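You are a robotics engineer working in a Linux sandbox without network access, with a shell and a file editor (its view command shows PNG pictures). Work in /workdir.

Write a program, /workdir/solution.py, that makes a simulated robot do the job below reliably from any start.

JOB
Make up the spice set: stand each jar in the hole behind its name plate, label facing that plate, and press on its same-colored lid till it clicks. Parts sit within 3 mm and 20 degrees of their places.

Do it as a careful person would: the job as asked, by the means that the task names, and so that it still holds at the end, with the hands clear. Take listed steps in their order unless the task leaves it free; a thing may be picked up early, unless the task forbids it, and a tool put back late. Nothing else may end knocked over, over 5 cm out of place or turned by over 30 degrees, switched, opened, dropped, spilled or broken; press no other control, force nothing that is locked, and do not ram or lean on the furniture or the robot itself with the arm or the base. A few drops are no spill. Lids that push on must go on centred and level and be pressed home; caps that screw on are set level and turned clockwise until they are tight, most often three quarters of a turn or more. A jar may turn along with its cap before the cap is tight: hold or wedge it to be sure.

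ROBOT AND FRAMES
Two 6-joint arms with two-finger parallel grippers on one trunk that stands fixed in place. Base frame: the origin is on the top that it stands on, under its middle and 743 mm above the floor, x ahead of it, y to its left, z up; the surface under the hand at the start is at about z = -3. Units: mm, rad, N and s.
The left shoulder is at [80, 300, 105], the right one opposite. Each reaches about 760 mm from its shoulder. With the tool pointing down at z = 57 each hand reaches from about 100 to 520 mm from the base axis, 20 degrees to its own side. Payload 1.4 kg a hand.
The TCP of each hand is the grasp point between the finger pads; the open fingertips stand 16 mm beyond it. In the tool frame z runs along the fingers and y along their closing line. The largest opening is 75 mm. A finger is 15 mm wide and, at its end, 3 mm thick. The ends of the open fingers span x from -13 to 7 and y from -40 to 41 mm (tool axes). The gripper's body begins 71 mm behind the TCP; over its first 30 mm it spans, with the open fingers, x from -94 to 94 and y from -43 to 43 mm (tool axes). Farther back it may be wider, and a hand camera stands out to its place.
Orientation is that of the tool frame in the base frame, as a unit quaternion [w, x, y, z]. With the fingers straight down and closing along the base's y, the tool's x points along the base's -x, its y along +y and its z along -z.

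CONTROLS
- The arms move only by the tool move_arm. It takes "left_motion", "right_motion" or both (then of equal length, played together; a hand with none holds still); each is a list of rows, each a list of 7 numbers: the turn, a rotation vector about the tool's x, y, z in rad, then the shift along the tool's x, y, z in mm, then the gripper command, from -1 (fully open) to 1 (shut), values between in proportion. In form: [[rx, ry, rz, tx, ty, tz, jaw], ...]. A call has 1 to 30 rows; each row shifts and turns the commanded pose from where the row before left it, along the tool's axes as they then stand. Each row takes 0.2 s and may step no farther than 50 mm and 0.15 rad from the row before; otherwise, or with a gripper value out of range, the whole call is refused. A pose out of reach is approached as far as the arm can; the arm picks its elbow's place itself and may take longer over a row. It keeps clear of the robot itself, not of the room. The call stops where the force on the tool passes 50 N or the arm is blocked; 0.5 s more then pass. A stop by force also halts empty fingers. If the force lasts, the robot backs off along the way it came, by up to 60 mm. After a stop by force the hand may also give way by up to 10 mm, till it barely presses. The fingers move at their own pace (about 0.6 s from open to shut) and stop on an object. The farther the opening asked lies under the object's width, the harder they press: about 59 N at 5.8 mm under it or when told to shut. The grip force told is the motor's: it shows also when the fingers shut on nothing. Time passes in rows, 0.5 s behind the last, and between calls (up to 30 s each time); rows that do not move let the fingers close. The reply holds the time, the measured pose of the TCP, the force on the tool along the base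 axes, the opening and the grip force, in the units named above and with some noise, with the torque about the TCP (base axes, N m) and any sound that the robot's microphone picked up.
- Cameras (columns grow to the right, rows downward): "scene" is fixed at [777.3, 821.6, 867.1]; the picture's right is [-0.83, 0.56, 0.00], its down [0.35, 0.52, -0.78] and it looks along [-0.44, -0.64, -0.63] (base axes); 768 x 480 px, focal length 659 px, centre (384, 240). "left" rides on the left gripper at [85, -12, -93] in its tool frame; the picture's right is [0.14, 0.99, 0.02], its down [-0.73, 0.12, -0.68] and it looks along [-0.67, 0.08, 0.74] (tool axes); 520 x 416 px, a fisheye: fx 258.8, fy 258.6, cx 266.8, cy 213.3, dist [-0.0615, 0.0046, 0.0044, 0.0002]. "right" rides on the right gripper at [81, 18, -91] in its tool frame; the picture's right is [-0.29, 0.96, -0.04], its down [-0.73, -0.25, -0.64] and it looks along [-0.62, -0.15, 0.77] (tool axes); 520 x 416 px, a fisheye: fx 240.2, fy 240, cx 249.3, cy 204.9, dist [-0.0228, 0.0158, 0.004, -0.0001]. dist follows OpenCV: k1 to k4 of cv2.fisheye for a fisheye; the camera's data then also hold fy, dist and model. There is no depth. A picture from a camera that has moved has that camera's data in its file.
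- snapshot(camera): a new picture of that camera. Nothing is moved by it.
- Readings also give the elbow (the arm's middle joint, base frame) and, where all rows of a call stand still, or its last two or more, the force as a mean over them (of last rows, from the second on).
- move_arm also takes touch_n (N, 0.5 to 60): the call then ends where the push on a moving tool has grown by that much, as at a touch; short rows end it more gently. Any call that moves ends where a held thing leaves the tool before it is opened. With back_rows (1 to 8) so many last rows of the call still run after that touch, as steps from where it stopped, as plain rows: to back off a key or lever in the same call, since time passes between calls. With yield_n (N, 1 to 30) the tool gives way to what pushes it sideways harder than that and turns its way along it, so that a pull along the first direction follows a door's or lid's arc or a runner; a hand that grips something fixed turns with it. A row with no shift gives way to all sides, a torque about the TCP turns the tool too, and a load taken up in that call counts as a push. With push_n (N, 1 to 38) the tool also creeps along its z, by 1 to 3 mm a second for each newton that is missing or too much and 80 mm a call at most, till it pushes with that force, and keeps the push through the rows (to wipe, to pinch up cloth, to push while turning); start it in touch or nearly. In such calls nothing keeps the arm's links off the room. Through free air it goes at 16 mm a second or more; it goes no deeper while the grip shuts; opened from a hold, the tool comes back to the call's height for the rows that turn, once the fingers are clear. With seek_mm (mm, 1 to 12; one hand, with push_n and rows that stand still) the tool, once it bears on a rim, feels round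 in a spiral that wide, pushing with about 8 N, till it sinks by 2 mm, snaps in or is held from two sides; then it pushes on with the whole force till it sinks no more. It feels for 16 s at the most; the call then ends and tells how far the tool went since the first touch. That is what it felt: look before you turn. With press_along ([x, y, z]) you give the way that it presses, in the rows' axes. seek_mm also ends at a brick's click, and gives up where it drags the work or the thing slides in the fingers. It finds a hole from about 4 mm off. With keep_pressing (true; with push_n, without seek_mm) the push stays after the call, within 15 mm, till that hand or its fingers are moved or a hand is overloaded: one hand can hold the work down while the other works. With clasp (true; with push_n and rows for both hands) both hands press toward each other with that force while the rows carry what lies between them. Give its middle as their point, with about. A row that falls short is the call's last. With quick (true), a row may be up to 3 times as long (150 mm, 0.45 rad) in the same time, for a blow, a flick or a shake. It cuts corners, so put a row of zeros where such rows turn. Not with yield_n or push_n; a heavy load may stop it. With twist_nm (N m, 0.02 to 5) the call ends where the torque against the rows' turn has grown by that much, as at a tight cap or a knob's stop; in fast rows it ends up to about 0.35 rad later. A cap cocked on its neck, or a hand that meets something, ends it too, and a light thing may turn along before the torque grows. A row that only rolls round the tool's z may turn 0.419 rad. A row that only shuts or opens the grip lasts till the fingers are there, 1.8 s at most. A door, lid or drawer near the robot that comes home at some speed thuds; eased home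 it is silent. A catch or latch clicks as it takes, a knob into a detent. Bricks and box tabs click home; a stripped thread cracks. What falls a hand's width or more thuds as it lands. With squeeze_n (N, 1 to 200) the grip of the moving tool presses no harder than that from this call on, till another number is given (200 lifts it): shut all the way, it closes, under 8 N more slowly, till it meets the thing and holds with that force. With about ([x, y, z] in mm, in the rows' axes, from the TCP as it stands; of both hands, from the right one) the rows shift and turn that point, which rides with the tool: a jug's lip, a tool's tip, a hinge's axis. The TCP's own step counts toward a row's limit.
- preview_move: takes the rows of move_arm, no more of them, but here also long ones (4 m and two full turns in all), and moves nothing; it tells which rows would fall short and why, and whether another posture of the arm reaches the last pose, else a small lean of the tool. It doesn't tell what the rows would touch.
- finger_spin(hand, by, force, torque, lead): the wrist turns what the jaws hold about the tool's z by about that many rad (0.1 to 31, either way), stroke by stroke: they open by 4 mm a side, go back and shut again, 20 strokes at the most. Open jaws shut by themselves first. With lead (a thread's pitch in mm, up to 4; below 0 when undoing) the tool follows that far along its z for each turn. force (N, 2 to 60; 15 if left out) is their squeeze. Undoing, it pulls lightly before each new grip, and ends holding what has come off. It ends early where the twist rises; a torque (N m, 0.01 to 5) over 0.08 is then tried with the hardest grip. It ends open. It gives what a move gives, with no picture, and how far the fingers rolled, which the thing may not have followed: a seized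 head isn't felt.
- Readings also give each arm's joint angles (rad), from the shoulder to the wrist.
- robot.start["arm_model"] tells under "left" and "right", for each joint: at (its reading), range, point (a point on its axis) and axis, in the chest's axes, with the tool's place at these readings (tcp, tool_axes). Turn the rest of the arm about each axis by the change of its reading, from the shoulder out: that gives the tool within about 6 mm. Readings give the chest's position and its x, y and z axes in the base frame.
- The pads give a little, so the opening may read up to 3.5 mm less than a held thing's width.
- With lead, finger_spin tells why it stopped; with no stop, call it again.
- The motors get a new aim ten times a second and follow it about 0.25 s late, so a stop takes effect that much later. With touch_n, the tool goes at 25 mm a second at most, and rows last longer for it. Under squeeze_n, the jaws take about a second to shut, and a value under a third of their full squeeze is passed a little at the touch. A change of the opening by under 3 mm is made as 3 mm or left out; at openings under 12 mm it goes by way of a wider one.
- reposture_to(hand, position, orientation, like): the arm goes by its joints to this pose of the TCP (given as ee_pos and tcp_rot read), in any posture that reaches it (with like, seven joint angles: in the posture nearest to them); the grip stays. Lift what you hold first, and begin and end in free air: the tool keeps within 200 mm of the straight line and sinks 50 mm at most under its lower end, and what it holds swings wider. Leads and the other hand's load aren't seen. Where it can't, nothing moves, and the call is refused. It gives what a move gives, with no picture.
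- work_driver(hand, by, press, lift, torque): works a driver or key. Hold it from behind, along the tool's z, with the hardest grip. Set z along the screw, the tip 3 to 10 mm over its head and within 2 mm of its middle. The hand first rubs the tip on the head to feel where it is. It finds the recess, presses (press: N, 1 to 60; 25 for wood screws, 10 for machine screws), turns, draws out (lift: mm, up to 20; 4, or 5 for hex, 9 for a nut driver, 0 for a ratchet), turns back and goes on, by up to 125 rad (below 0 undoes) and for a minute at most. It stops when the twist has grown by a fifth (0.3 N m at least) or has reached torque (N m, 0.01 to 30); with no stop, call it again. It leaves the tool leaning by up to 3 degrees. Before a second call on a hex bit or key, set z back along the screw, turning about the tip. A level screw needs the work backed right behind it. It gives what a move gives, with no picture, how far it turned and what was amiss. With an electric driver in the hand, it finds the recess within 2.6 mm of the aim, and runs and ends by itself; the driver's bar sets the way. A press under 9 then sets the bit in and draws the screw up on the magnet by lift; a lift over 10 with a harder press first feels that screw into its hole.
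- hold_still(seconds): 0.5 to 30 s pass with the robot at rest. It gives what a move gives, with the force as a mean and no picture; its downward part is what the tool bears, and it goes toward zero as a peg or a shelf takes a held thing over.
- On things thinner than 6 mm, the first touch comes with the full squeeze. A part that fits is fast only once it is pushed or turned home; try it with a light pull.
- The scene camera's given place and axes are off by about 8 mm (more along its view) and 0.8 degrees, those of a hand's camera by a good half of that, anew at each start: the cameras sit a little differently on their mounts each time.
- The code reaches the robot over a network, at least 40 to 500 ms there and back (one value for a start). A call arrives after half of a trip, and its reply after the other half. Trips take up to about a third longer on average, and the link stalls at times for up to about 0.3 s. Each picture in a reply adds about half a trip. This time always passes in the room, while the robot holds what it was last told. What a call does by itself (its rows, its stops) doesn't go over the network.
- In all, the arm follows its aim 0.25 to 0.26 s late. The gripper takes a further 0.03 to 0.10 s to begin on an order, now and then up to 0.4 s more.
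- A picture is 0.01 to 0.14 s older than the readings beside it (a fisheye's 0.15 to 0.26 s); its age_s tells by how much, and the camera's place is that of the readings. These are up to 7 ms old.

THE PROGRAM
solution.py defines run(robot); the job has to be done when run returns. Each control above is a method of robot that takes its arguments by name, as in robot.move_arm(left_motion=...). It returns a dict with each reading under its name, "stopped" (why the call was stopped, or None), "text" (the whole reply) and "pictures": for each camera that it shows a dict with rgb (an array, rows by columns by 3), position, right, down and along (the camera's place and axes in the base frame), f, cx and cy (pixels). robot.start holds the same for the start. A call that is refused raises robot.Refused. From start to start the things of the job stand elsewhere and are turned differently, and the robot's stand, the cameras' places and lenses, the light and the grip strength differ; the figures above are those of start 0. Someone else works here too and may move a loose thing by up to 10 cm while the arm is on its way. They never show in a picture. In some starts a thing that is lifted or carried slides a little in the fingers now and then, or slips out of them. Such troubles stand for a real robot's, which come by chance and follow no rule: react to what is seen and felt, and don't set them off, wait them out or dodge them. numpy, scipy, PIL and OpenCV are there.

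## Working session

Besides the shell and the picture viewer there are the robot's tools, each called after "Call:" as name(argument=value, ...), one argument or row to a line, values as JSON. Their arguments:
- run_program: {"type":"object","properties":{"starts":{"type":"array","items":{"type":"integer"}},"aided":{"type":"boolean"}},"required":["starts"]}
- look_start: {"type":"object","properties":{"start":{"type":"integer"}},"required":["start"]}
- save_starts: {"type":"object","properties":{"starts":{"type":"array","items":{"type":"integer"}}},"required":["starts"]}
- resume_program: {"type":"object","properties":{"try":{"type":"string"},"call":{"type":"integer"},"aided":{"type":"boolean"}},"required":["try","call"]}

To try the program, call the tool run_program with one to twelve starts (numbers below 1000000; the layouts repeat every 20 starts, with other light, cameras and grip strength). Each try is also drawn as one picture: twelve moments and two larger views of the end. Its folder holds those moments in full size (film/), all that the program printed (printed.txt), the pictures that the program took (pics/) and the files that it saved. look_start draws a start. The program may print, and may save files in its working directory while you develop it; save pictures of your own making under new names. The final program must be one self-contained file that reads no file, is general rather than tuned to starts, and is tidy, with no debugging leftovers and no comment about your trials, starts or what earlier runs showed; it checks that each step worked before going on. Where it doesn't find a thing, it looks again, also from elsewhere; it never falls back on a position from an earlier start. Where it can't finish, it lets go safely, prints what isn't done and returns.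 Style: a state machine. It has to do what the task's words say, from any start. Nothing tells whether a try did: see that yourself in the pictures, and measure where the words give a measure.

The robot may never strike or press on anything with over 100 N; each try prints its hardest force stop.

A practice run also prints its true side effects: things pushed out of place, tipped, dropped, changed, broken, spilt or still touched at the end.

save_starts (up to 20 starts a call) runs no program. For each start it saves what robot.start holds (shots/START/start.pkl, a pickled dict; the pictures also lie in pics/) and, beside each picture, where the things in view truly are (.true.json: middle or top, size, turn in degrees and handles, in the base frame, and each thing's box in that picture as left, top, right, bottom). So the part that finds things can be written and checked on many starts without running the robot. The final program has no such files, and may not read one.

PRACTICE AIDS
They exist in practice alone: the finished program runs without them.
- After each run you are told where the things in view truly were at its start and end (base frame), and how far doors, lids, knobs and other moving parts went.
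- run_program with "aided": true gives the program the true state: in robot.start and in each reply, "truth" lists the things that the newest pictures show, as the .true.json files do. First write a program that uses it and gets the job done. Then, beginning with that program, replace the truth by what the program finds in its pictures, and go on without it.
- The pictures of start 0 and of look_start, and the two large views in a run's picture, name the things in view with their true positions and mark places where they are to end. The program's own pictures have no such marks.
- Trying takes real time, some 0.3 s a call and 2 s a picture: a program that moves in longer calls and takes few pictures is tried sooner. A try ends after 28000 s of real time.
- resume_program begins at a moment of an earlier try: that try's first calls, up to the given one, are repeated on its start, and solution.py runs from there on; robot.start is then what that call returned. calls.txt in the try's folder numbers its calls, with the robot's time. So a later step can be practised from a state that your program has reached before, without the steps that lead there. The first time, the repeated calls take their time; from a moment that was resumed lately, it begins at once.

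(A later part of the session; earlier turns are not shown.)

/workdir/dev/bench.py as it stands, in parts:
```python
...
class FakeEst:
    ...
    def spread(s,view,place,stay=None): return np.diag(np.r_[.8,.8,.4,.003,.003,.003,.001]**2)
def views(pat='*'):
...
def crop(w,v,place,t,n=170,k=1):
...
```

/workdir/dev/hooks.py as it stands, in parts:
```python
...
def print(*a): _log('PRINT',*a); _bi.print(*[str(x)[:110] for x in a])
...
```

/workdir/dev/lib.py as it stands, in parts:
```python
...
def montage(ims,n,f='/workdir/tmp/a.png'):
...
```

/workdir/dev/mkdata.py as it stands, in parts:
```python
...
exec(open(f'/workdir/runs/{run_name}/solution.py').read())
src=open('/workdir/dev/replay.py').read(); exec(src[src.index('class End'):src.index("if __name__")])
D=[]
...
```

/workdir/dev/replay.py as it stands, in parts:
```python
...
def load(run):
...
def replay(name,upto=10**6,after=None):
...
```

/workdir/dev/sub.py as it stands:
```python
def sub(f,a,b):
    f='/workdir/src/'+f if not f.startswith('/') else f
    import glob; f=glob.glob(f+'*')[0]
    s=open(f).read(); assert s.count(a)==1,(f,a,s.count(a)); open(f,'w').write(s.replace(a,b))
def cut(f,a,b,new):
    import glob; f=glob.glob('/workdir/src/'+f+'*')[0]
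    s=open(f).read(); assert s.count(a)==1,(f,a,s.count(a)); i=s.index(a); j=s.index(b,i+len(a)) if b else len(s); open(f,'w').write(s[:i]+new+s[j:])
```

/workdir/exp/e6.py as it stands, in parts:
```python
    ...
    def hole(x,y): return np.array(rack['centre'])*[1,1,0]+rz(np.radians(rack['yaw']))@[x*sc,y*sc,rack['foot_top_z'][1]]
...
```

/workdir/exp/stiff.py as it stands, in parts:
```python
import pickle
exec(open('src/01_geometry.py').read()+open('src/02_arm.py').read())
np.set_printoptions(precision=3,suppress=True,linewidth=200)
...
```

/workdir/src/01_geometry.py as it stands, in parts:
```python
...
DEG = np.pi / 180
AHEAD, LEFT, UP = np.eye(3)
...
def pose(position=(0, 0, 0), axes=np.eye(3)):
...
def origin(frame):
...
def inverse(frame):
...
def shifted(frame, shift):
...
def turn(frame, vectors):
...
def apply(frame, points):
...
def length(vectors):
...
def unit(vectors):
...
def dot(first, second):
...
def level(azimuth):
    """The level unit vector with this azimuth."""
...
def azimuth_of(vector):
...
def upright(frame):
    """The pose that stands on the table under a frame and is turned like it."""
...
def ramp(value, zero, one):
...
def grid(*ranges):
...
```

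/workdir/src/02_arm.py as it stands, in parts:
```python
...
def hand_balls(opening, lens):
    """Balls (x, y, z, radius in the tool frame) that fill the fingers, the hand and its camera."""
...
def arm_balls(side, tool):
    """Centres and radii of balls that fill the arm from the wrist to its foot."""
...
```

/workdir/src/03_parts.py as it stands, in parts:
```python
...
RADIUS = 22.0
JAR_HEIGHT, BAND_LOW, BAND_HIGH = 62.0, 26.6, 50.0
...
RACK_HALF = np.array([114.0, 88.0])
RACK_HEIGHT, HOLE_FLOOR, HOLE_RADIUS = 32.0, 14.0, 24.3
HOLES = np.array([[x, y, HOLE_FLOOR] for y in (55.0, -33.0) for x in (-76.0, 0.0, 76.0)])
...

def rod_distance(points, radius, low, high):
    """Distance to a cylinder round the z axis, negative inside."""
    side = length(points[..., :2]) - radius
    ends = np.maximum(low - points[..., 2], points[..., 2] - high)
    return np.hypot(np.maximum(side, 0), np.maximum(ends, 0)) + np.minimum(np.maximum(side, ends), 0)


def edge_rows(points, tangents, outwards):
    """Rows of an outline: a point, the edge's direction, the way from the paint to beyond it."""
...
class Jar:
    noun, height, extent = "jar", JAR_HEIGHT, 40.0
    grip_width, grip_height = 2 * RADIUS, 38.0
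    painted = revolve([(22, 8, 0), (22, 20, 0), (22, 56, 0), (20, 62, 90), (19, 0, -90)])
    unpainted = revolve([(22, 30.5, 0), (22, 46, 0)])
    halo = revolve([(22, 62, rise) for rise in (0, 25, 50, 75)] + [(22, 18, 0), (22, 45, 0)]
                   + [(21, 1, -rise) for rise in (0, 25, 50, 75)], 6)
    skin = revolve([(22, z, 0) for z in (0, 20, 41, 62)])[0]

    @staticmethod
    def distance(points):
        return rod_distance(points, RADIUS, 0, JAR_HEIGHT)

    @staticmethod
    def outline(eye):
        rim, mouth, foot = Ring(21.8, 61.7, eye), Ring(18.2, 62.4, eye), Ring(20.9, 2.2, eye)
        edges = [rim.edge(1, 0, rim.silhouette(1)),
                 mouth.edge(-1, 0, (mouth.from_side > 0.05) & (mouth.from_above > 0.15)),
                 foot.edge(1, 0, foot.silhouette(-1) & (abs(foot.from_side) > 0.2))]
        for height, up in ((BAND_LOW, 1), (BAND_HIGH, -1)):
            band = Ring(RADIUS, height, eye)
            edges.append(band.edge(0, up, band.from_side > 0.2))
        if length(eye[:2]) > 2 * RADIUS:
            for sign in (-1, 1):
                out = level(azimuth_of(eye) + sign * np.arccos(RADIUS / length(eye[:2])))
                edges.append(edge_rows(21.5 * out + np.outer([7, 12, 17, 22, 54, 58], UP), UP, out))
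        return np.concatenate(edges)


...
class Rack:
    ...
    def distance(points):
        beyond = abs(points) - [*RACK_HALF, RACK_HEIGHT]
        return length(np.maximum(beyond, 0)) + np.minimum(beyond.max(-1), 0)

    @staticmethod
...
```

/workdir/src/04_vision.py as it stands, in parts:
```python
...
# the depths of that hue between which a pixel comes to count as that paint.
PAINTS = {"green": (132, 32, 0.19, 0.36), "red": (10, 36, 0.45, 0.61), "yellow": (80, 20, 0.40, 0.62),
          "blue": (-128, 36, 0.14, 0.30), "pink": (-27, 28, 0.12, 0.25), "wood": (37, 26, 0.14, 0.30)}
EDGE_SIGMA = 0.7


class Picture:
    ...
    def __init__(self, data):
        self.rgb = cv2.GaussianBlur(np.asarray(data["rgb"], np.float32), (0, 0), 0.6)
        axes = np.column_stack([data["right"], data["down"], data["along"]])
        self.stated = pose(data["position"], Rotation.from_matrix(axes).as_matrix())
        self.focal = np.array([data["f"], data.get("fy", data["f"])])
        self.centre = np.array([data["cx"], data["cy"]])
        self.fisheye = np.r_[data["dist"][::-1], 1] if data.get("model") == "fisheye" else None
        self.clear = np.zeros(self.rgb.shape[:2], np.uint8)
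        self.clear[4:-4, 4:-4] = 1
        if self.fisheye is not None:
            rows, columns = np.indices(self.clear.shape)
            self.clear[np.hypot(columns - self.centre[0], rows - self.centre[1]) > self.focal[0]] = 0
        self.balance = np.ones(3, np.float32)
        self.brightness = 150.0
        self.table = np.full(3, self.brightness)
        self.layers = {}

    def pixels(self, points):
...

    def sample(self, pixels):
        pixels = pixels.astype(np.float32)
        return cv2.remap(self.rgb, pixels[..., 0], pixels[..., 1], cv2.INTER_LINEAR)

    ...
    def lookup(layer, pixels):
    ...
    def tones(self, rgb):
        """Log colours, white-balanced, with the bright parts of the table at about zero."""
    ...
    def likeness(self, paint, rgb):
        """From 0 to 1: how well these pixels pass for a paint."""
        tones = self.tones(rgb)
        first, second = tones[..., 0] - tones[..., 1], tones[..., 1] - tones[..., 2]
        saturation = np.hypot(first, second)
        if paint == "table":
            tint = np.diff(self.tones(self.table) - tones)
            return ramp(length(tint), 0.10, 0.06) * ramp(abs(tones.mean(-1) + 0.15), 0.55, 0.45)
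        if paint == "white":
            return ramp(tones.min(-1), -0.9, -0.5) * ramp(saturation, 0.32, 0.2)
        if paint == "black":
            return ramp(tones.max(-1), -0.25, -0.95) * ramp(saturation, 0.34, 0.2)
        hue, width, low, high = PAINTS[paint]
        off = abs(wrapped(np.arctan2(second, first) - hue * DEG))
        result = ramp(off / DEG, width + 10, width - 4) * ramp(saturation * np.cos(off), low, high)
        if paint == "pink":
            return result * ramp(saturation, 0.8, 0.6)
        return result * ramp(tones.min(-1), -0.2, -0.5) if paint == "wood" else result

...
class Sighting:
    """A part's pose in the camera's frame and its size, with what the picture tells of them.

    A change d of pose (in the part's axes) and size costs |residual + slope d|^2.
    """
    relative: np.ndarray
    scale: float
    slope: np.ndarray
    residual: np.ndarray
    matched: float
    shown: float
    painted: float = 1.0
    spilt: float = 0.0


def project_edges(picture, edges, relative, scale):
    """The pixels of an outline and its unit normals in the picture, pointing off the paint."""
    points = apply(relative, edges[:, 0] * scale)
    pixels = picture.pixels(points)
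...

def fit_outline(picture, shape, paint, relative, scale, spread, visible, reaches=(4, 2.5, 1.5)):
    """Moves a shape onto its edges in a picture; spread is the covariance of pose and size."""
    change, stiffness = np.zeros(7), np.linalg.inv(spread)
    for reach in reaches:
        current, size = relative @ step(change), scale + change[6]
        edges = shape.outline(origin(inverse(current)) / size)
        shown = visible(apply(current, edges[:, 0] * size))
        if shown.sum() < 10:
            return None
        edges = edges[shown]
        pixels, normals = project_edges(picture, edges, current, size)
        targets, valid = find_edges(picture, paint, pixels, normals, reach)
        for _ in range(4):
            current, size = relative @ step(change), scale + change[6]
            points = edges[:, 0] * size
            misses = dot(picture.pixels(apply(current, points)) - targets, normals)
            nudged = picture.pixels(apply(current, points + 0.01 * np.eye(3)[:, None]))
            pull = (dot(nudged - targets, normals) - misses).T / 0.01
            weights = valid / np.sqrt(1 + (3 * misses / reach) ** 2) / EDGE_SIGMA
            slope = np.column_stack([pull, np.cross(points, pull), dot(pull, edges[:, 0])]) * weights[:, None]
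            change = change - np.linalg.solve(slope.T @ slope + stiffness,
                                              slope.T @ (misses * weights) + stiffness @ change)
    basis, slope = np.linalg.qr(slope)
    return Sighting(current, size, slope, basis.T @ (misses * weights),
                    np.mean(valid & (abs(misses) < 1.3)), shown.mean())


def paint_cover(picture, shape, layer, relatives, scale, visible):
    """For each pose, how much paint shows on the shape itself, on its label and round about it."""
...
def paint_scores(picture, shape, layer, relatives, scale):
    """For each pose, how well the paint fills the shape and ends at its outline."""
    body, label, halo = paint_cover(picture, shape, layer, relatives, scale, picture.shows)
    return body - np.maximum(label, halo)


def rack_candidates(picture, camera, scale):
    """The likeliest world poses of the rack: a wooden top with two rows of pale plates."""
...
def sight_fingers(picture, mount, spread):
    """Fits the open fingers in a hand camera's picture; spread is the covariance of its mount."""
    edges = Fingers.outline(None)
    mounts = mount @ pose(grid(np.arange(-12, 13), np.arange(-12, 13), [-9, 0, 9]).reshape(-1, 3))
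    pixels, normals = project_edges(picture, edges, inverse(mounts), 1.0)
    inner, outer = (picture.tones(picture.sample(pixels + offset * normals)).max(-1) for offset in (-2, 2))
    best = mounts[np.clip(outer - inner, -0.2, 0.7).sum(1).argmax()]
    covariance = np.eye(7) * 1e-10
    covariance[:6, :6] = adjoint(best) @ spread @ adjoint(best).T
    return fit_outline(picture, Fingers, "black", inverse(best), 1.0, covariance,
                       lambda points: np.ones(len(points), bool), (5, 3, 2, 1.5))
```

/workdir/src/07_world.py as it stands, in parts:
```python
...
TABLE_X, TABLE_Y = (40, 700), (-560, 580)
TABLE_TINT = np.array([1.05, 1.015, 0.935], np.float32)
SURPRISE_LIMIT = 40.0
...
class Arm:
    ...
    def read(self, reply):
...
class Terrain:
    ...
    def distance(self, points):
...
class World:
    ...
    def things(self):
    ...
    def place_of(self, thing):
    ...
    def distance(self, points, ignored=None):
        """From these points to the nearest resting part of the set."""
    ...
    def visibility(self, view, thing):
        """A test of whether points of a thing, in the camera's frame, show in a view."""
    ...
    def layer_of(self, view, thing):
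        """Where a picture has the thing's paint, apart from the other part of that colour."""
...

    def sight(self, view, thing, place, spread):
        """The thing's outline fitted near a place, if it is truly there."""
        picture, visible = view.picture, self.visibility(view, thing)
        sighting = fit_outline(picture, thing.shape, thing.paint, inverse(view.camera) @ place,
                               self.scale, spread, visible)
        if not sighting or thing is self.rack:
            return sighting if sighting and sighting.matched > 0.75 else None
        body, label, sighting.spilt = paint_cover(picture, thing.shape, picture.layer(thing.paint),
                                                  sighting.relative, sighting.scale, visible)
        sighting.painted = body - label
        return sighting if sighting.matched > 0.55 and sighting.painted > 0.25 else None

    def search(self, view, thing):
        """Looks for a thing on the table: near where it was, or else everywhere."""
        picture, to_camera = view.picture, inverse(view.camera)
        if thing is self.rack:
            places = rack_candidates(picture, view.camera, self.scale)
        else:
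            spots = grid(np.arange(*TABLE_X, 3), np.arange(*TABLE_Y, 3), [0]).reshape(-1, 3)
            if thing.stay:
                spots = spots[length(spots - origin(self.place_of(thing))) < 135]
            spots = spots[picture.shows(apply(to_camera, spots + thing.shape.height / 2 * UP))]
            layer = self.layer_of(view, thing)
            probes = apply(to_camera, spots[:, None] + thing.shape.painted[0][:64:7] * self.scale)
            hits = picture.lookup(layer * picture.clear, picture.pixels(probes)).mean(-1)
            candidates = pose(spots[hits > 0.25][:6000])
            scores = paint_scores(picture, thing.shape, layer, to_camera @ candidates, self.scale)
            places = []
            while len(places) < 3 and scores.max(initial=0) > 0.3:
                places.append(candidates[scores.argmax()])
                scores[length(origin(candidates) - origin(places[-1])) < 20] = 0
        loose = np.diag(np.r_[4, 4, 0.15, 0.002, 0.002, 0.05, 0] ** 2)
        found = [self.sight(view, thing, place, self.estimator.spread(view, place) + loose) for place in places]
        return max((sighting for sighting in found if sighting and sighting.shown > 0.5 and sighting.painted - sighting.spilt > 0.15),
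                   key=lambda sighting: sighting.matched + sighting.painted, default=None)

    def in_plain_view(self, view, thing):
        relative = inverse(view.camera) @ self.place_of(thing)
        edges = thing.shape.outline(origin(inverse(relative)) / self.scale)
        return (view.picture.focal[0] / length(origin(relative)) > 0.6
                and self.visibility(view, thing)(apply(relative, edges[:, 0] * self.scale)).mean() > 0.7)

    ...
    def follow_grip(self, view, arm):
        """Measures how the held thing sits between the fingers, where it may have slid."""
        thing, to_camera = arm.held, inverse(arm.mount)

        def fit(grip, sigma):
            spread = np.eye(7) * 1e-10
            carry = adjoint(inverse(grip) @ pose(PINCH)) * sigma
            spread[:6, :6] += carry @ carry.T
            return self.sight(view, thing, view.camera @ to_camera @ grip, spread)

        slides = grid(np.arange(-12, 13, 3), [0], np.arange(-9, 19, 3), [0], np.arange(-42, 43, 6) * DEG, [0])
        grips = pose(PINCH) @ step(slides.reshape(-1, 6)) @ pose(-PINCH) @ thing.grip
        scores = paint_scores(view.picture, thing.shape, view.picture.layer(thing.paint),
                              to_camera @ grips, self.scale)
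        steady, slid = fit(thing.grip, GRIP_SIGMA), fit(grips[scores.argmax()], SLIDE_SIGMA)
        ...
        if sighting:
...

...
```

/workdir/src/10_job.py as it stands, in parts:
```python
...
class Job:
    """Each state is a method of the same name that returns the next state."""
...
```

```bash
cd /workdir && cat > tmp/an2.py <<'EOF'
__name__='x'
exec(open('/workdir/tmp/an_self.py').read().replace('print(Counter','0 and print(Counter'))
A=np.array([np.r_[gaps(*f[:3]),origin(f[1])] for f in F])
own=A[:,5]>30; print(own.sum(),np.percentile(A[own,0],[0,10,50,90,97,100])); print(A[own][np.argsort(-A[own,0])][:6].round().astype(int))
def B(side,T,mount):
    h=hand_balls(75,origin(mount)); c,r=arm_balls(side,T); return np.r_[apply(T,h[:,:3]),c],np.r_[h[:,3],r]
M=[B(*f[:3]) for f,a in zip(F,A) if a[0]>45]; C=np.array([m[0] for m in M]); R=M[0][1]; CG=np.array([B(*g)[0] for g in G])
from scipy.optimize import least_squares
def g(p,C): 
    a=length(C[...,:2]-np.stack([p[0]+p[1]*C[...,2],0*C[...,2]+p[5]],-1))-p[2]; b=rod_distance(C-[p[0],p[5],0],p[3],-10,p[4]); return (np.minimum(a,b)-R).min(-1)
s=least_squares(lambda p:g(p,C),[0,0,20,55,50,0],loss='soft_l1',f_scale=2); print(len(C),s.x,np.percentile(g(s.x,C),[0,10,50,90,97,100]),np.percentile(g(s.x,CG),[0,2,10]))
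EOF
python3 tmp/an2.py; cat > dev/terrain.py <<'EOF'
# python3 dev/terrain.py RUN... : the terrain map after the survey, beside a top-down composite
__name__='x'
exec(open('/workdir/dev/replay.py').read())
ims=[]
for name in sys.argv[1:]:
    P=grid(np.arange(760,-120,-2),np.arange(720,-620,-2),[0])[:,:,0]; S=[]
    def after(w,v,i):
        p=v.picture; c=apply(inverse(v.camera),P); px=p.pixels(c); S.append(np.where(p.lookup(p.clear,px)[...,None]>0,p.sample(px)/p.brightness*170,np.nan).astype(np.float16))
    def stop(self): raise End
    Job.choose=stop; w=replay(name,40,after).world
    import warnings; warnings.simplefilter('ignore')
    im=np.nan_to_num(np.nanmedian(S,0)).clip(0,255).astype(np.uint8).copy()
    for z,col in((6,(0,255,0)),(70,(255,255,0)),(130,(255,0,0)),(200,(255,0,255))):
        cv2.drawContours(im,cv2.findContours((w.terrain.distance(P+z*UP)<0).astype(np.uint8),cv2.RETR_LIST,cv2.CHAIN_APPROX_NONE)[0],-1,col,1)
    ims.append(im)
montage(ims,2)
EOF
python3 dev/terrain.py 012_start1 012_start2 012_start4 012_start7
```

```text
311 173
189 [-10.68  -5.32   0.05   6.44  17.99 189.53]
[[ 190   83    0  320   83   40  177  200  102]
 [  31   64    5   38   64   96  123 -440   31]
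 [  26   83    5   26   83   56  134  170   29]
 [  22   70    5   31   70   36  128  143   30]
 [  21   83    5   21   83   83  150 -187   26]
 [  19   64    5   26   64  115  152 -405   27]]
109 [20.42 -0.03 -2.98 30.17 72.92 -1.62] [-24.52  -9.18  -0.04  14.84  46.73  92.81] [-20.11  -9.97  -3.99]
```

View /workdir/tmp/a.png

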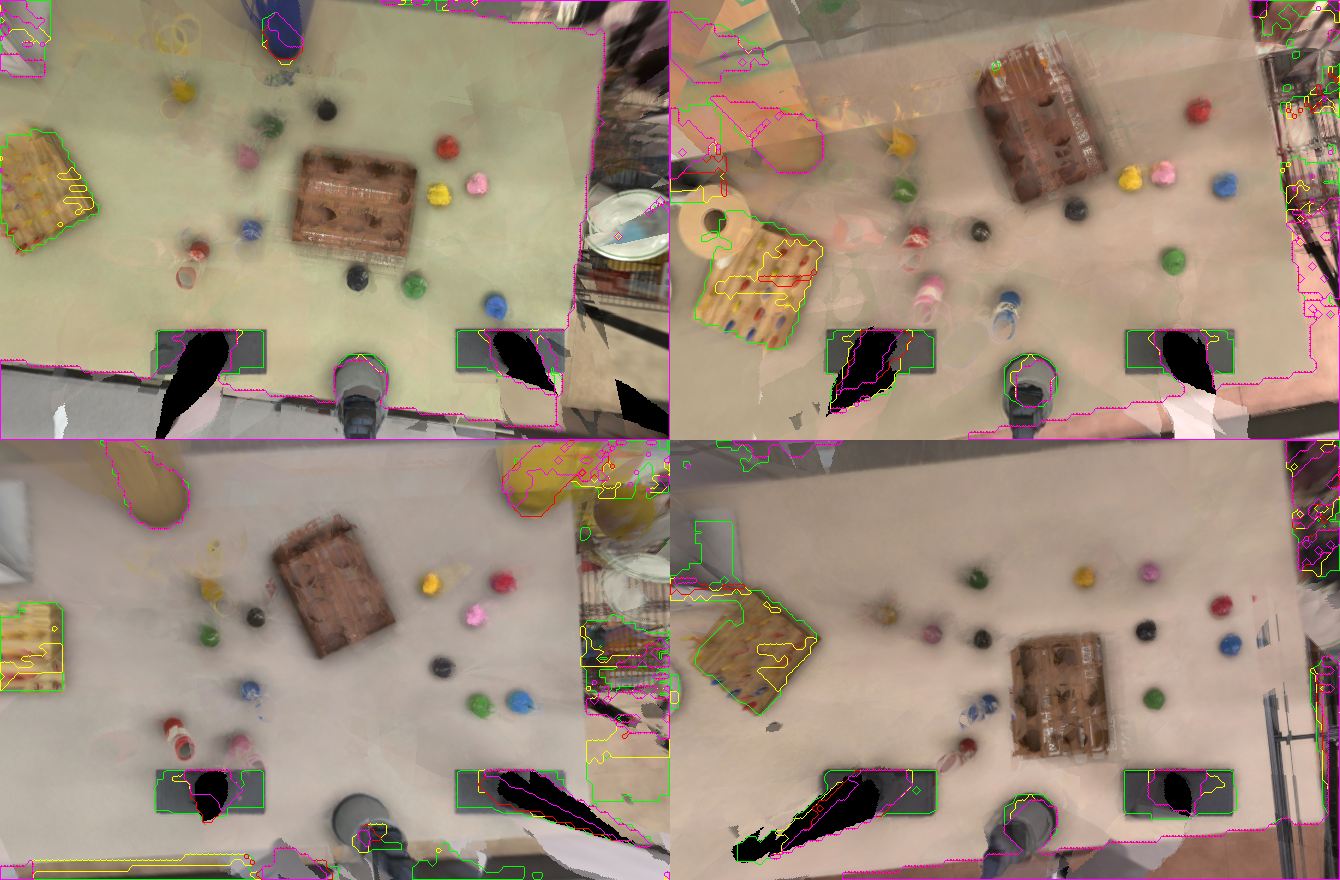

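```bash
cd /workdir && cat > tmp/an3.py <<'EOF'
exec(open('/workdir/tmp/an2.py').read().replace('print(','0 and print('))
FM=[f for f,a in zip(F,A) if a[0]>45]
for rad in (20,):
    a=length(C[...,:2])-rad; b=rod_distance(C,55,-10,60); gg=np.minimum(a,b)-R
    for i in np.argsort(-gg.min(1))[:110:5]:
        j=gg[i].argmin(); T=FM[i][1]; print(FM[i][0],'gap %.0f'%gg[i,j],'ball',j,C[i,j].round(),'tcp',origin(T).round(),'az %.0f'%(azimuth_of(-T[:3,0])/DEG))
    a=length(CG[...,:2])-rad; b=rod_distance(CG,55,-10,60); gg=np.minimum(a,b)-R
    for i in np.argsort(gg.min(1))[:24:3]:
        j=gg[i].argmin(); T=G[i][1]; print('ok',G[i][0],'gap %.0f'%gg[i,j],'ball',j,CG[i,j].round(),'tcp',origin(T).round())
EOF
python3 tmp/an3.py
```

```text
[('every row is in reach', 173), (" would fall short: row ,  (row : the arm would meet the robot's body; short by  mm an", 29), (" would fall short: row , ,  (row : the arm would meet the robot's body; short by  mm a", 25), (" would fall short: row , ,  (row : the arm would meet the robot's body; short by  mm ", 24), (" would fall short: row ,  (row : the arm would meet the robot's body; short by  mm and", 23), (" would fall short: row  (row : the arm would meet the robot's body; short by  mm and  ", 22)]
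311 173
-1 gap 80 ball 90 [134. -30. 346.] tcp [177. 200. 102.] az 103
1 gap 28 ball 83 [ 58. -79.  75.] tcp [ 138. -172.   26.] az -57
1 gap 9 ball 54 [62. -9. 76.] tcp [125. -13.  47.] az -136
-1 gap 2 ball 83 [35. 16. 95.] tcp [121.  87.  25.] az 50
1 gap 1 ball 41 [ 60. -16.  62.] tcp [ 82. -55.  42.] az 18
1 gap -2 ball 72 [ 34.  -1. 125.] tcp [114. -42.  53.] az 171
-1 gap -3 ball 17 [ 50. -23.  55.] tcp [ 85. -43.  60.] az 58
1 gap -3 ball 83 [ 34.  -1. 100.] tcp [  54. -123.   51.] az -88
1 gap -4 ball 64 [ 22. -17. 167.] tcp [ 65.  10. 107.] az -52
1 gap -5 ball 17 [53.  5. 57.] tcp [ 54. -35.  60.] az -2
1 gap -6 ball 48 [ 37. -44.  59.] tcp [ 65. -84.  27.] az -130
-1 gap -8 ball 86 [ 53. -19. 268.] tcp [ 65. -41.  84.] az 60
-1 gap -11 ball 69 [ 22.   2. 188.] tcp [ 72.   5. 111.] az 102
1 gap -12 ball 86 [ 31.  42. 261.] tcp [42. 71. 78.] az -59
1 gap -15 ball 70 [  8. -16. 159.] tcp [84. -1. 89.] az -129
-1 gap -18 ball 71 [ 14.   1. 179.] tcp [ 94. -36. 124.] az 121
1 gap -19 ball 83 [ -9.  16. 211.] tcp [ 31. -98. 157.] az -79
-1 gap -22 ball 89 [ 28.  19. 322.] tcp [64. 72. 59.] az 134
1 gap -24 ball 86 [ 34.  23. 283.] tcp [ 54.  48. 102.] az -44
1 gap -26 ball 83 [  3. -10. 179.] tcp [80. -2. 72.] az -6
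1 gap -29 ball 83 [ -7.   4. 216.] tcp [110. -25. 160.] az -22
-1 gap -36 ball 87 [ 21.  16. 341.] tcp [30. 10. 95.] az -6
ok -1 gap -34 ball 89 [ 22.  -5. 364.] tcp [ 20.  87. 112.]
ok 1 gap -30 ball 87 [  9. -30. 399.] tcp [ 54. -39. 159.]
ok 1 gap -26 ball 86 [ 19.  33. 301.] tcp [ 20.  76. 128.]
ok 1 gap -24 ball 89 [ 28.  15. 372.] tcp [ 20. -86. 121.]
ok -1 gap -21 ball 88 [ 30. -17. 341.] tcp [54. 17. 82.]
ok 1 gap -18 ball 89 [ 38.  -2. 360.] tcp [  20. -140.  107.]
ok 1 gap -16 ball 86 [ 33.  36. 267.] tcp [ 20. 130. 107.]
ok -1 gap -14 ball 89 [ 34.  24. 343.] tcp [ 20. 132.  85.]
```

```bash
cd /workdir && python3 - <<'EOF'
exec(open('dev/sub.py').read())
# vision: reach scaled to the resolution
sub('04','''def fit_outline(picture, shape, paint, relative, scale, spread, visible, reaches=(4, 2.5, 1.5)):
    """Moves a shape onto its edges in a picture; spread is the covariance of pose and size."""
    change, stiffness = np.zeros(7), np.linalg.inv(spread)
    for reach in reaches:
''','''def fit_outline(picture, shape, paint, relative, scale, spread, visible):
    """Moves a shape onto its edges in a picture; spread is the covariance of pose and size."""
    change, stiffness = np.zeros(7), np.linalg.inv(spread)
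    for reach in (7, 4, 2.5, 1.5)[int(picture.resolution(relative) < 1.6):]:
''')
sub('04','''                       lambda points: np.ones(len(points), bool), (5, 3, 2, 1.5))''','''                       lambda points: np.ones(len(points), bool))''')
sub('04','''    def sample(self, pixels):''','''    def resolution(self, relative):
        """Pixels to the millimetre at this pose."""
        return self.focal[0] / length(origin(relative))

    def sample(self, pixels):''')
sub('03','''    noun, height, extent = "jar", JAR_HEIGHT, 40.0
    grip_width, grip_height = 2 * RADIUS, 38.0''','''    noun, height, extent = "jar", JAR_HEIGHT, 40.0
    grip_width, grip_height = 2 * RADIUS, 31.0''')
sub('07','sighting.matched > 0.55 and sighting.painted > 0.25','sighting.matched > 0.5 and sighting.painted > 0.15')
cut('07','    def search(self','    def in_plain_view','''    def candidates(self, view, thing):
        """The likeliest places for a jar or lid: standing on the table, or in a hole."""
        picture, to_camera = view.picture, inverse(view.camera)
        spots = grid(np.arange(*WORK_X, 3), np.arange(*WORK_Y, 3), [0]).reshape(-1, 3)
        layer = self.layer_of(view, thing)
        nearby = cv2.dilate(layer * picture.clear, np.ones((51, 51), np.uint8)) * picture.clear
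        spots = spots[picture.lookup(nearby, picture.pixels(apply(to_camera, spots + 15 * UP))) > 0.5]
        probes = apply(to_camera, spots[:, None] + thing.shape.painted[0][:64:7] * self.scale)
        hits = picture.lookup(layer * picture.clear, picture.pixels(probes)).mean(-1)
        spots = spots[hits > 0.25]
        spots = spots[self.distance(spots + 8 * UP, thing) > 0.6 * RADIUS]
        if self.rack.stay and thing.shape is not Lid:
            spots = np.r_[spots, apply(self.place_of(self.rack), HOLES * self.scale)]
        scores = paint_scores(picture, thing.shape, layer, to_camera @ pose(spots), self.scale)
        places = []
        while len(places) < 3 and scores.max(initial=0) > 0.3:
            places.append(pose(spots[scores.argmax()]))
            scores[length(spots - origin(places[-1])) < 20] = 0
        return places

    def search(self, view, thing):
        """Looks for a thing anywhere in a view; returns its place and its sighting."""
        is_rack, found = thing is self.rack, []
        loose = np.diag(np.r_[4, 4, 0.15, 0.002, 0.002, 0.05, 0] ** 2)
        for place in rack_candidates(view.picture, view.camera, self.scale) if is_rack else self.candidates(view, thing):
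            sighting = self.sight(view, thing, place, self.estimator.spread(view, place) + loose)
            if sighting and sighting.shown > 0.5 and (is_rack or sighting.merit > NEW_MERIT):
                found.append((shifted(upright(view.camera @ sighting.relative), place[2, 3] * UP), sighting))
        return max(found, key=lambda entry: entry[1].merit, default=(None, None))

''')
sub('04','''    spilt: float = 0.0
''','''    spilt: float = 0.0

    @property
    def merit(self):
        return self.matched + (self.painted - self.spilt) / 2
''')
sub('04','''    body, label, halo = paint_cover(picture, shape, layer, relatives, scale, picture.shows)
    return body - np.maximum(label, halo)
''','''    covers = (paint_cover(picture, shape, layer, batch, scale, picture.shows)
              for batch in np.array_split(relatives, 1 + len(relatives) // 300))
    return np.concatenate([body - np.maximum(label, halo) for body, label, halo in covers])
''')
sub('07','TABLE_TINT =','WORK_X, WORK_Y = (60, 690), (-520, 560)\nNEW_MERIT = 0.0\nTABLE_TINT =')
sub('07','view.picture.focal[0] / length(origin(relative)) > 0.6','view.picture.resolution(relative) > 0.6')
sub('07','np.arange(-9, 19, 3)','np.arange(-9, 31, 3)')
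EOF
cat > dev/bench2.py <<'EOF'
# search: merits of true and false finds
__name__='x'
exec(open('/workdir/dev/bench.py').read())
R=[];C=[];t0=time.process_time();n=0
loose = np.diag(np.r_[4, 4, 0.15, 0.002, 0.002, 0.05, 0] ** 2)
for d,w,v in views(sys.argv[1]):
    n+=1
    for t in w.things[1:]:
        if t.inhand: continue
        got=False
        for place in w.candidates(v,t):
            s=w.sight(v,t,place,w.estimator.spread(v,place)+loose)
            if s and s.shown>.5:
                o=origin(v.camera@s.relative); ok=t.true is not None and length(o-t.true)<(25 if d['call']<6 else 10); got|=ok
                R.append((ok,s.matched,s.painted,s.spilt,v.picture.resolution(s.relative),s.shown,t.paint=='black',t.shape is Lid))
                if not ok: C.append((s.merit,f"{d['run'][4:]}#{d['call']} {t} {o.round()} m{s.matched:.2f} p{s.painted-s.spilt:.2f} r{R[-1][4]:.2f}",crop(w,v,place,t,80,2)))
        if not got and t.ok and w.in_plain_view(v,t): R.append((2,0,0,0,0,t.stay[0][2,3],t.paint=='black',t.shape is Lid))
pickle.dump((R,C),open(sys.argv[2],'wb')); print('s/view',(time.process_time()-t0)/n)
EOF
python3 dev/bench2.py '012_start[1-5]' tmp/s1.pkl & python3 dev/bench2.py '012_start[6-9]' tmp/s2.pkl; wait
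cat > dev/bench2s.py <<'EOF'
exec(open('/workdir/dev/lib.py').read())
A=[pickle.load(open(f'/workdir/tmp/s{k}.pkl','rb')) for k in (1,2)]; R=np.array(A[0][0]+A[1][0],float); C=sorted(A[0][1]+A[1][1],key=lambda c:-c[0])
m=R[:,1]+(R[:,2]-R[:,3])/2
for lo,hi in((0,.4),(.4,.6),(.6,1),(1,9)):
  for b in (0,1):
    k=(R[:,4]>lo)&(R[:,4]<=hi)&(R[:,6]==b); T=m[k&(R[:,0]==1)];F=m[k&(R[:,0]==0)]
    print(lo,'black' if b else 'col','true',len(T),np.percentile(T,[2,10,50]) if len(T) else'','false',len(F),np.sort(F)[::-1][:8])
N=R[R[:,0]==2]; print('not found',Counter((bool(r[6]),bool(r[7]),bool(r[5]>6)) for r in N))
print('\n'.join('%.2f '%c[0]+c[1] for c in C[:16])); montage([c[2] for c in C[:16]],8)
EOF
python3 dev/bench2s.py
```

```text
s/view 0.5818081020340425
s/view 0.5327649204532872
0 col true 128 [0.97 1.06 1.3 ] false 179 [1.44 1.41 1.37 1.34 1.34 1.33 1.32 1.31]
0 black true 6 [0.96 0.96 1.15] false 151 [1.29 1.2  1.2  1.19 1.16 1.16 1.16 1.15]
0.4 col true 678 [0.91 1.03 1.29] false 232 [1.46 1.38 1.37 1.37 1.36 1.34 1.34 1.33]
0.4 black true 100 [0.84 0.93 1.28] false 113 [1.14 1.14 1.13 1.09 1.09 1.08 1.05 1.04]
0.6 col true 951 [0.92 1.11 1.3 ] false 67 [1.34 1.18 1.18 1.16 1.16 1.15 1.14 1.14]
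0.6 black true 164 [0.9  1.01 1.27] false 25 [1.12 1.08 1.07 1.07 1.07 1.04 1.04 1.01]
1 col true 767 [1.12 1.23 1.35] false 5 [1.3  1.17 1.15 1.08 0.99]
1 black true 135 [0.72 0.8  1.05] false 2 [1.08 1.05]
not found Counter({(True, False, True): 40, (True, True, False): 17, (False, True, False): 7, (True, False, False): 1, (False, False, True): 1})
1.46 start6#241 blue lid [ 287. -362.    0.] m1.00 p0.91 r0.42
1.44 start6#38 pink lid [ 437. -306.    0.] m1.00 p0.87 r0.36
1.41 start6#30 pink lid [ 438. -312.   -0.] m1.00 p0.82 r0.36
1.38 start4#52 pink lid [ 406. -213.   -0.] m0.91 p0.94 r0.52
1.37 start6#30 blue lid [ 285. -362.    0.] m1.00 p0.75 r0.34
1.37 start4#70 pink lid [ 407. -214.   -0.] m0.88 p0.98 r0.44
1.37 start3#6 pink lid [ 357. -186.    0.] m0.88 p0.98 r0.42
1.36 start6#35 pink lid [ 433. -315.   -0.] m0.88 p0.97 r0.46
1.34 start8#30 pink lid [ 453. -219.    0.] m0.91 p0.86 r0.63
1.34 start4#6 red lid [ 465. -270.    1.] m0.92 p0.85 r0.35
1.34 start6#41 blue lid [ 286. -357.    0.] m0.95 p0.77 r0.39
1.34 start6#113 blue lid [ 282. -364.    1.] m0.87 p0.94 r0.47
1.34 start6#41 pink lid [ 439. -308.    0.] m0.90 p0.87 r0.42
1.33 start4#151 red lid [ 467. -266.    0.] m0.85 p0.96 r0.59
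1.33 start3#31 green lid [ 194. -167.    0.] m0.91 p0.82 r0.40
1.32 start8#6 red lid [ 457. -317.    1.] m0.94 p0.77 r0.37
```

View /workdir/tmp/a.png

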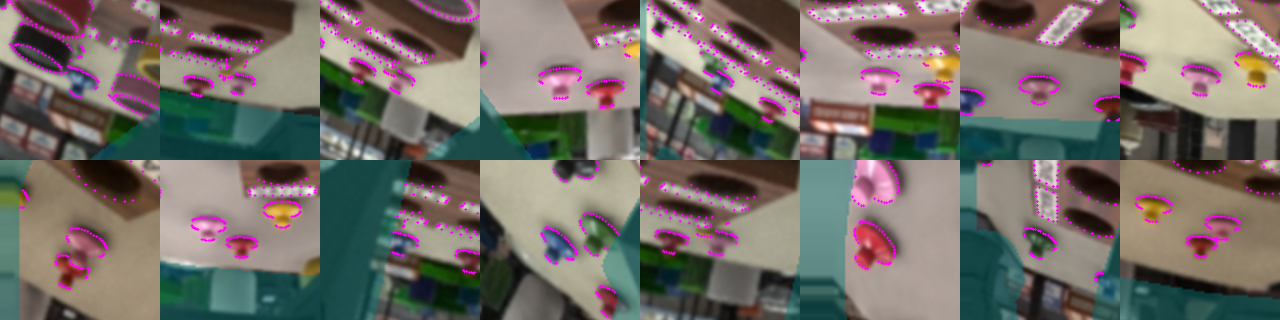

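```bash
cd /workdir && python3 - <<'EOF'
exec(open('dev/sub.py').read())
sub('04','''        self.clear = np.zeros(self.rgb.shape[:2], np.uint8)
''','''        self.range = np.inf if self.fisheye is None else HAND_CAMERA_RANGE
        self.clear = np.zeros(self.rgb.shape[:2], np.uint8)
''')
sub('04','EDGE_SIGMA = 0.7\n','EDGE_SIGMA = 0.7\nHAND_CAMERA_RANGE = 420.0\n')
sub('07','''        layer = self.layer_of(view, thing)
        nearby''','''        spots = spots[length(spots - origin(view.camera)) < picture.range]
        layer = self.layer_of(view, thing)
        nearby''')
sub('07','''        spots = spots[self.distance(spots + 8 * UP, thing) > 0.6 * RADIUS]
''','''        spots = spots[np.minimum(self.distance(spots + 8 * UP, thing), stand_distance(spots)) > 0.6 * RADIUS]
''')
sub('07','''        picture, visible = view.picture, self.visibility(view, thing)
''','''        picture, visible = view.picture, self.visibility(view, thing)
        if length(origin(place) - origin(view.camera)) > picture.range + thing.shape.extent:
            return None
''')
sub('03','''def rod_distance(points, radius, low, high):
    """Distance to a cylinder round the z axis, negative inside."""
    side = length(points[..., :2]) - radius
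    ends = np.maximum(low - points[..., 2], points[..., 2] - high)
    return np.hypot(np.maximum(side, 0), np.maximum(ends, 0)) + np.minimum(np.maximum(side, ends), 0)


''','')
sub('03','''        beyond = abs(points) - [*RACK_HALF, RACK_HEIGHT]
        return length(np.maximum(beyond, 0)) + np.minimum(beyond.max(-1), 0)
''','''        return box_distance(points, [*RACK_HALF, RACK_HEIGHT])
''')
open('src/01_geometry.py','a').write('''def box_distance(points, half):
    """Distance to a box round the origin, negative inside."""
    beyond = abs(points) - half
    return length(np.maximum(beyond, 0)) + np.minimum(beyond.max(-1), 0)


def rod_distance(points, radius, low, high):
    """Distance to a cylinder round the z axis, negative inside."""
    side = length(points[..., :2]) - radius
    ends = np.maximum(low - points[..., 2], points[..., 2] - high)
    return np.hypot(np.maximum(side, 0), np.maximum(ends, 0)) + np.minimum(np.maximum(side, ends), 0)


''')
open('src/02_arm.py','a').write('''def stand_distance(points):
    """Distance to the arms' foot plates and to the mast between them."""
    return np.minimum.reduce([box_distance(abs(points) - [58, 300, 0], [44, 108, 6]),
                              rod_distance(points, 55, 0, 64), rod_distance(points, 16, 0, 900)])


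''')
EOF
sed -i 's/(25 if d\[.call.\]<6 else 10)/25/' dev/bench2.py
python3 dev/bench2.py '012_start[1-5]' tmp/s1.pkl & python3 dev/bench2.py '012_start[6-9]' tmp/s2.pkl; wait; python3 dev/bench2s.py
```

```text
s/view 0.2788553555489362
s/view 0.2619461461557093
0 col true 26 [0.98 1.1  1.29] false 6 [0.96 0.86 0.76 0.74 0.67 0.65]
0 black true 6 [0.96 0.96 1.15] false 3 [0.85 0.81 0.81]
0.4 col true 262 [0.99 1.14 1.35] false 18 [1.2  1.14 0.88 0.88 0.82 0.79 0.77 0.76]
0.4 black true 49 [0.81 0.85 1.19] false 6 [1.14 0.94 0.9  0.89 0.77 0.74]
0.6 col true 968 [0.9  1.09 1.3 ] false 44 [1.08 1.05 1.04 0.96 0.95 0.94 0.94 0.93]
0.6 black true 182 [0.9  0.99 1.21] false 16 [1.08 1.07 1.04 1.02 1.01 0.97 0.93 0.91]
1 col true 769 [1.11 1.23 1.35] false 4 [1.3  1.17 1.15 1.08]
1 black true 143 [0.72 0.8  1.05] false 0 []
not found Counter({(True, False, True): 32, (True, True, False): 12, (False, True, False): 11, (False, False, False): 6, (True, False, False): 1})
1.30 start6#136 pink jar [227. 197.  -0.] m0.94 p0.71 r1.35
1.20 start5#0 pink jar [268. 264.  -0.] m0.93 p0.53 r0.51
1.17 start7#130 pink jar [249. -18.  13.] m0.89 p0.56 r1.26
1.15 start6#129 pink jar [227. 196.  -0.] m0.93 p0.44 r1.19
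1.14 start6#0 black lid [523.  27.  -0.] m0.76 p0.76 r0.50
1.14 start6#0 pink jar [223. 204.  -0.] m0.94 p0.40 r0.43
1.08 start6#238 pink jar [357.   1.  14.] m0.89 p0.39 r1.34
1.08 start2#223 black lid [ 588. -451.    0.] m0.75 p0.67 r0.64
1.08 start6#16 red lid [ 284. -526.    0.] m0.72 p0.70 r0.68
1.07 start2#223 black lid [ 593. -460.   -0.] m0.72 p0.70 r0.63
1.05 start5#237 red jar [ 312. -195.   13.] m0.82 p0.46 r0.88
1.04 start4#161 black lid [ 546. -414.    0.] m0.73 p0.61 r0.62
1.04 start3#230 pink lid [ 577. -450.    0.] m0.74 p0.60 r0.69
1.02 start2#196 black lid [ 445. -479.    0.] m0.87 p0.31 r0.62
1.01 start4#161 black lid [ 550. -422.   -0.] m0.70 p0.63 r0.61
0.97 start6#324 black lid [519.   1.   0.] m0.77 p0.39 r0.80
```

View /workdir/tmp/a.png

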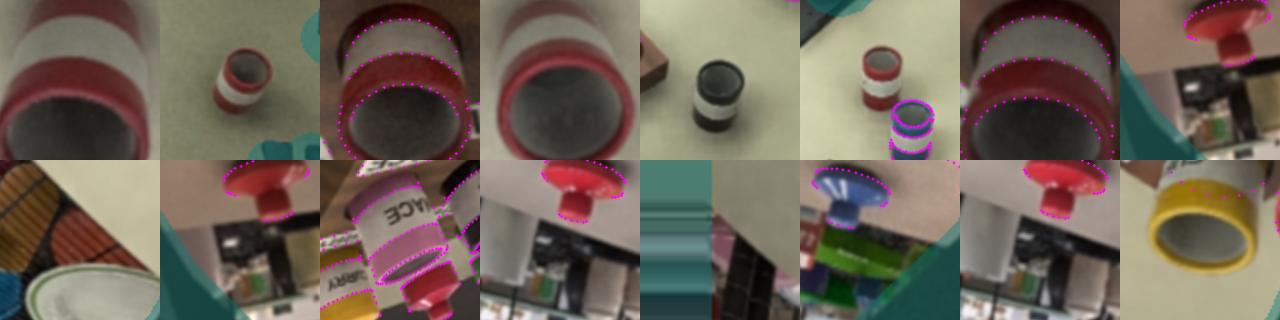

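```bash
cd /workdir && cat > tmp/rp.py <<'EOF'
__name__='x'
exec(open('/workdir/dev/bench.py').read())
R=[]
for d,w,v in views():
    p=v.picture
    for t in w.things[1:]:
        if t.paint not in('red','pink') or not t.ok or t.inhand not in (None,d['cam']) or not (t.inhand or w.in_plain_view(v,t)): continue
        place=t.stay[0]; s=w.sight(v,t,place,w.estimator.spread(v,place)+np.diag(np.r_[1,1,.3,.004,.004,.006,0]**2))
        if not s: continue
        vis=w.visibility(v,t); c=[paint_cover(p,t.shape,p.layer(k),s.relative,s.scale,vis)[0] for k in('red','pink')]
        P=apply(s.relative,t.shape.painted[0]*s.scale); k=vis(P)&(-dot(unit(P),turn(s.relative,t.shape.painted[1]))>.4)
        T=p.tones(np.median(p.sample(p.pixels(P[k])[None])[0],0)); R.append((t.paint=='pink',int(d['run'][9:]),*c,T[0]-T[1],T[1]-T[2],T[1]))
R=np.array(R)
for k in(0,1):
    A=R[R[:,0]==k]; print('pink' if k else 'red',len(A),'red-pink',np.percentile(A[:,2]-A[:,3],[0,1,5,50,95,99,100]))
    for s in np.unique(A[:,1]): B=A[A[:,1]==s]; print('  ',int(s),'r/g',np.percentile(B[:,4],[0,50,100]),'hue',np.percentile(np.arctan2(B[:,5],B[:,4])/DEG,[0,50,100]).round(),'G',np.percentile(B[:,6],[0,50,100]))
EOF
python3 tmp/rp.py
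```

```text
red 299 red-pink [-0.27 -0.16  0.02  0.76  0.96  0.99  1.  ]
   1 r/g [0.57 0.8  1.05] hue [ 6. 15. 32.] G [-1.62 -0.77 -0.38]
   2 r/g [0.68 0.86 1.15] hue [-9. -4.  4.] G [-1.58 -0.76 -0.39]
   3 r/g [0.72 0.8  0.99] hue [-12.  15.  27.] G [-1.41 -0.92 -0.77]
   4 r/g [0.75 1.02 1.25] hue [-22. -12.  13.] G [-1.66 -0.89 -0.65]
   5 r/g [0.61 0.89 1.01] hue [-18. -12.  12.] G [-1.37 -0.91 -0.59]
   6 r/g [0.51 0.77 1.24] hue [-14.  -9.   0.] G [-1.73 -1.11 -0.75]
   7 r/g [0.53 0.75 1.07] hue [-20.  -8.  12.] G [-1.48 -1.1  -0.71]
   8 r/g [0.61 0.84 1.12] hue [ 3. 12. 22.] G [-1.25 -0.87 -0.58]
   10 r/g [0.65 0.84 1.06] hue [ 2. 19. 29.] G [-1.32 -0.98 -0.79]
pink 312 red-pink [-1.   -1.   -1.   -0.95 -0.83 -0.76 -0.6 ]
   1 r/g [0.24 0.31 0.45] hue [-35. -20.  -7.] G [-0.48  0.02  0.2 ]
   2 r/g [0.24 0.33 0.51] hue [-42. -32. -25.] G [-0.35 -0.02  0.19]
   3 r/g [0.27 0.34 0.45] hue [-34. -24. -14.] G [-0.68 -0.16 -0.06]
   4 r/g [0.22 0.37 0.51] hue [-44. -34. -18.] G [-0.78 -0.2   0.14]
   5 r/g [0.25 0.32 0.43] hue [-47. -34. -26.] G [-0.7  -0.04  0.11]
   6 r/g [0.25 0.34 0.46] hue [-42. -33. -19.] G [-1.04 -0.25 -0.05]
   7 r/g [0.2  0.31 0.39] hue [-43. -31. -14.] G [-1.11 -0.32 -0.15]
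   8 r/g [0.25 0.36 0.46] hue [-29. -25. -13.] G [-0.61 -0.18  0.04]
   10 r/g [0.22 0.33 0.46] hue [-37. -25. -11.] G [-0.9  -0.26  0.07]
```

```bash
cd /workdir && python3 - <<'EOF'
exec(open('dev/sub.py').read())
sub('04','"red": (10, 36, 0.45, 0.61)','"red": (6, 40, 0.45, 0.61)')
sub('04','result * ramp(saturation, 0.8, 0.6)','result * ramp(first, 0.60, 0.46)')
sub('07','NEW_MERIT = 0.0\n','FAIR_MERIT, HIGH_MERIT = 0.8, 1.2\n')
cut('07','    def sight(self','    def in_plain_view','''    def sight(self, view, thing, place, spread):
        """The thing's outline fitted near a place, if it is truly there."""
        picture, visible = view.picture, self.visibility(view, thing)
        if length(origin(place) - origin(view.camera)) > picture.range + thing.shape.extent:
            return None
        sighting = fit_outline(picture, thing.shape, thing.paint, inverse(view.camera) @ place,
                               self.scale, spread, visible)
        if not sighting or thing is self.rack:
            return sighting if sighting and sighting.matched > 0.75 else None

        def cover(paint):
            return paint_cover(picture, thing.shape, picture.layer(paint), sighting.relative, self.scale, visible)

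        body, label, sighting.spilt = cover(thing.paint)
        sighting.painted = body - label
        if thing.paint in LOOKALIKES and cover(LOOKALIKES[thing.paint])[0] > body + 0.2:
            return None
        return sighting if sighting.matched > 0.5 and sighting.painted > 0.15 else None

    def table_candidates(self, view, thing):
        """The likeliest places for a jar or lid that stands on the table."""
        picture, to_camera = view.picture, inverse(view.camera)
        layer = self.layer_of(view, thing) * picture.clear
        spots = grid(np.arange(*TABLE_X, 3), np.arange(*TABLE_Y, 3), [0]).reshape(-1, 3)
        spots = spots[length(spots - origin(view.camera)) < picture.range]
        for probed, probes in ((cv2.dilate(layer, np.ones((51, 51))) * picture.clear, [15 * UP]),
                               (layer, thing.shape.painted[0][:64:7] * self.scale),
                               (picture.layer("table"), 45 * level(np.arange(16) * np.pi / 8))):
            pixels = picture.pixels(apply(to_camera, spots[:, None] + probes))
            spots = spots[picture.lookup(probed, pixels).mean(-1) > 0.25]
        spots = spots[np.minimum(self.distance(spots + 8 * UP, thing), stand_distance(spots)) > 0.6 * RADIUS]
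        scores = paint_scores(picture, thing.shape, layer, to_camera @ pose(spots), self.scale)
        places = []
        while len(places) < 3 and scores.max(initial=0) > 0.2:
            places.append(pose(spots[scores.argmax()]))
            scores[length(spots - origin(places[-1])) < 20] = 0
        return places

    def empty_holes(self, ignored):
        floors = apply(self.place_of(self.rack), HOLES * self.scale)
        return list(pose(floors[self.distance(floors + 40 * UP, ignored) > 0]))

    def search(self, view, thing):
        """Looks for a thing anywhere in a view; returns its place and its sighting."""
        missing = not thing.stay or thing.misses
        if thing is self.rack:
            places = rack_candidates(view.picture, view.camera, self.scale)
        else:
            places = self.table_candidates(view, thing)
            if missing and self.rack.stay and thing.shape is not Lid:
                places += self.empty_holes(thing)
        best, least = (None, None), FAIR_MERIT if missing else HIGH_MERIT
        for place in places:
            spread = self.estimator.spread(view, place) + np.diag(np.r_[4, 4, 0.15, 0.002, 0.002, 0.05, 0] ** 2)
            sighting = self.sight(view, thing, place, spread)
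            if sighting and sighting.shown > 0.5:
                merit = sighting.matched + (sighting.painted - sighting.spilt * (place[2, 3] < 5)) / 2
                if merit > least:
                    least = merit
                    best = shifted(upright(view.camera @ sighting.relative), place[2, 3] * UP), sighting
        return best

''')
sub('04','''
    @property
    def merit(self):
        return self.matched + (self.painted - self.spilt) / 2
''','')
sub('04','EDGE_SIGMA = 0.7\n','LOOKALIKES = {"red": "pink", "pink": "red"}\nEDGE_SIGMA = 0.7\n')
sub('07','WORK_X, WORK_Y = (60, 690), (-520, 560)\n','')
EOF
cat > dev/bench2.py <<'EOF'
# search with each thing forgotten in turn: found rightly / wrongly / not at all
__name__='x'
exec(open('/workdir/dev/bench.py').read())
R=Counter();C=[]
for d,w,v in views(sys.argv[1]):
    for t in w.things[1:]:
        if t.inhand: continue
        plain=t.ok and w.in_plain_view(v,t); stay=t.stay; t.stay=None
        place,s=w.search(v,t); t.stay=stay
        ok=s and t.true is not None and length(origin(place)-t.true)<25
        if s and not ok: m=s.matched+(s.painted-s.spilt)/2; C.append((m,f"{d['run'][4:]}#{d['call']} {t} {origin(place).round()} m{s.matched:.2f} p{s.painted:.2f}-{s.spilt:.2f}",crop(w,v,place,t,80,2)))
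        if plain: R['ok' if ok else f'not {t} {"rack" if stay[0][2,3]>6 else ""}']+=1
pickle.dump((R,C),open(sys.argv[2],'wb'))
EOF
cat > dev/bench2s.py <<'EOF'
exec(open('/workdir/dev/lib.py').read())
A=[pickle.load(open(f'/workdir/tmp/s{k}.pkl','rb')) for k in (1,2)]; print(dict(A[0][0]+A[1][0])); C=sorted(A[0][1]+A[1][1],key=lambda c:-c[0])
print(len(C),'\n'.join('%.2f '%c[0]+c[1] for c in C[:12])); montage([c[2] for c in C[:16]],8)
EOF
python3 dev/bench2.py '012_start[1-5]' tmp/s1.pkl & python3 dev/bench2.py '012_start[6-9]' tmp/s2.pkl; wait; python3 dev/bench2s.py; python3 tmp/rp.py | grep red-pink
```

```text
{'ok': 1549, 'not blue jar ': 2, 'not black lid ': 14, 'not black jar rack': 5, 'not yellow lid ': 3, 'not black jar ': 2, 'not green jar ': 3, 'not blue lid ': 2, 'not pink lid ': 2, 'not pink jar ': 1, 'not red lid ': 1, 'not red jar ': 1}
22 1.08 start2#223 black lid [ 588. -452.    0.] m0.75 p0.88-0.21
1.06 start4#161 black lid [ 547. -416.    0.] m0.77 p0.94-0.34
1.03 start3#230 pink lid [ 577. -450.    0.] m0.74 p0.69-0.09
1.02 start4#249 black lid [ 431. -437.    0.] m0.73 p0.74-0.15
0.96 start7#214 black lid [ 222. -563.    0.] m0.69 p0.99-0.46
0.95 start6#312 pink lid [ 510. -554.    0.] m0.63 p0.86-0.22
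0.94 start7#0 black lid [361. 374.   0.] m0.71 p0.73-0.28
0.92 start4#185 black lid [ 522. -441.    0.] m0.65 p0.88-0.34
0.92 start2#196 black lid [ 445. -477.    0.] m0.73 p0.39-0.01
0.91 start4#16 red lid [ 250. -487.    0.] m0.55 p0.98-0.27
0.90 start4#161 green lid [ 392. -458.    0.] m0.58 p0.90-0.26
0.88 start7#132 black lid [ 378. -206.    0.] m0.55 p0.81-0.16
red 299 red-pink [0.09 0.2  0.38 0.84 0.98 1.   1.  ]
pink 312 red-pink [-1.   -1.   -0.99 -0.94 -0.76 -0.59 -0.44]
```

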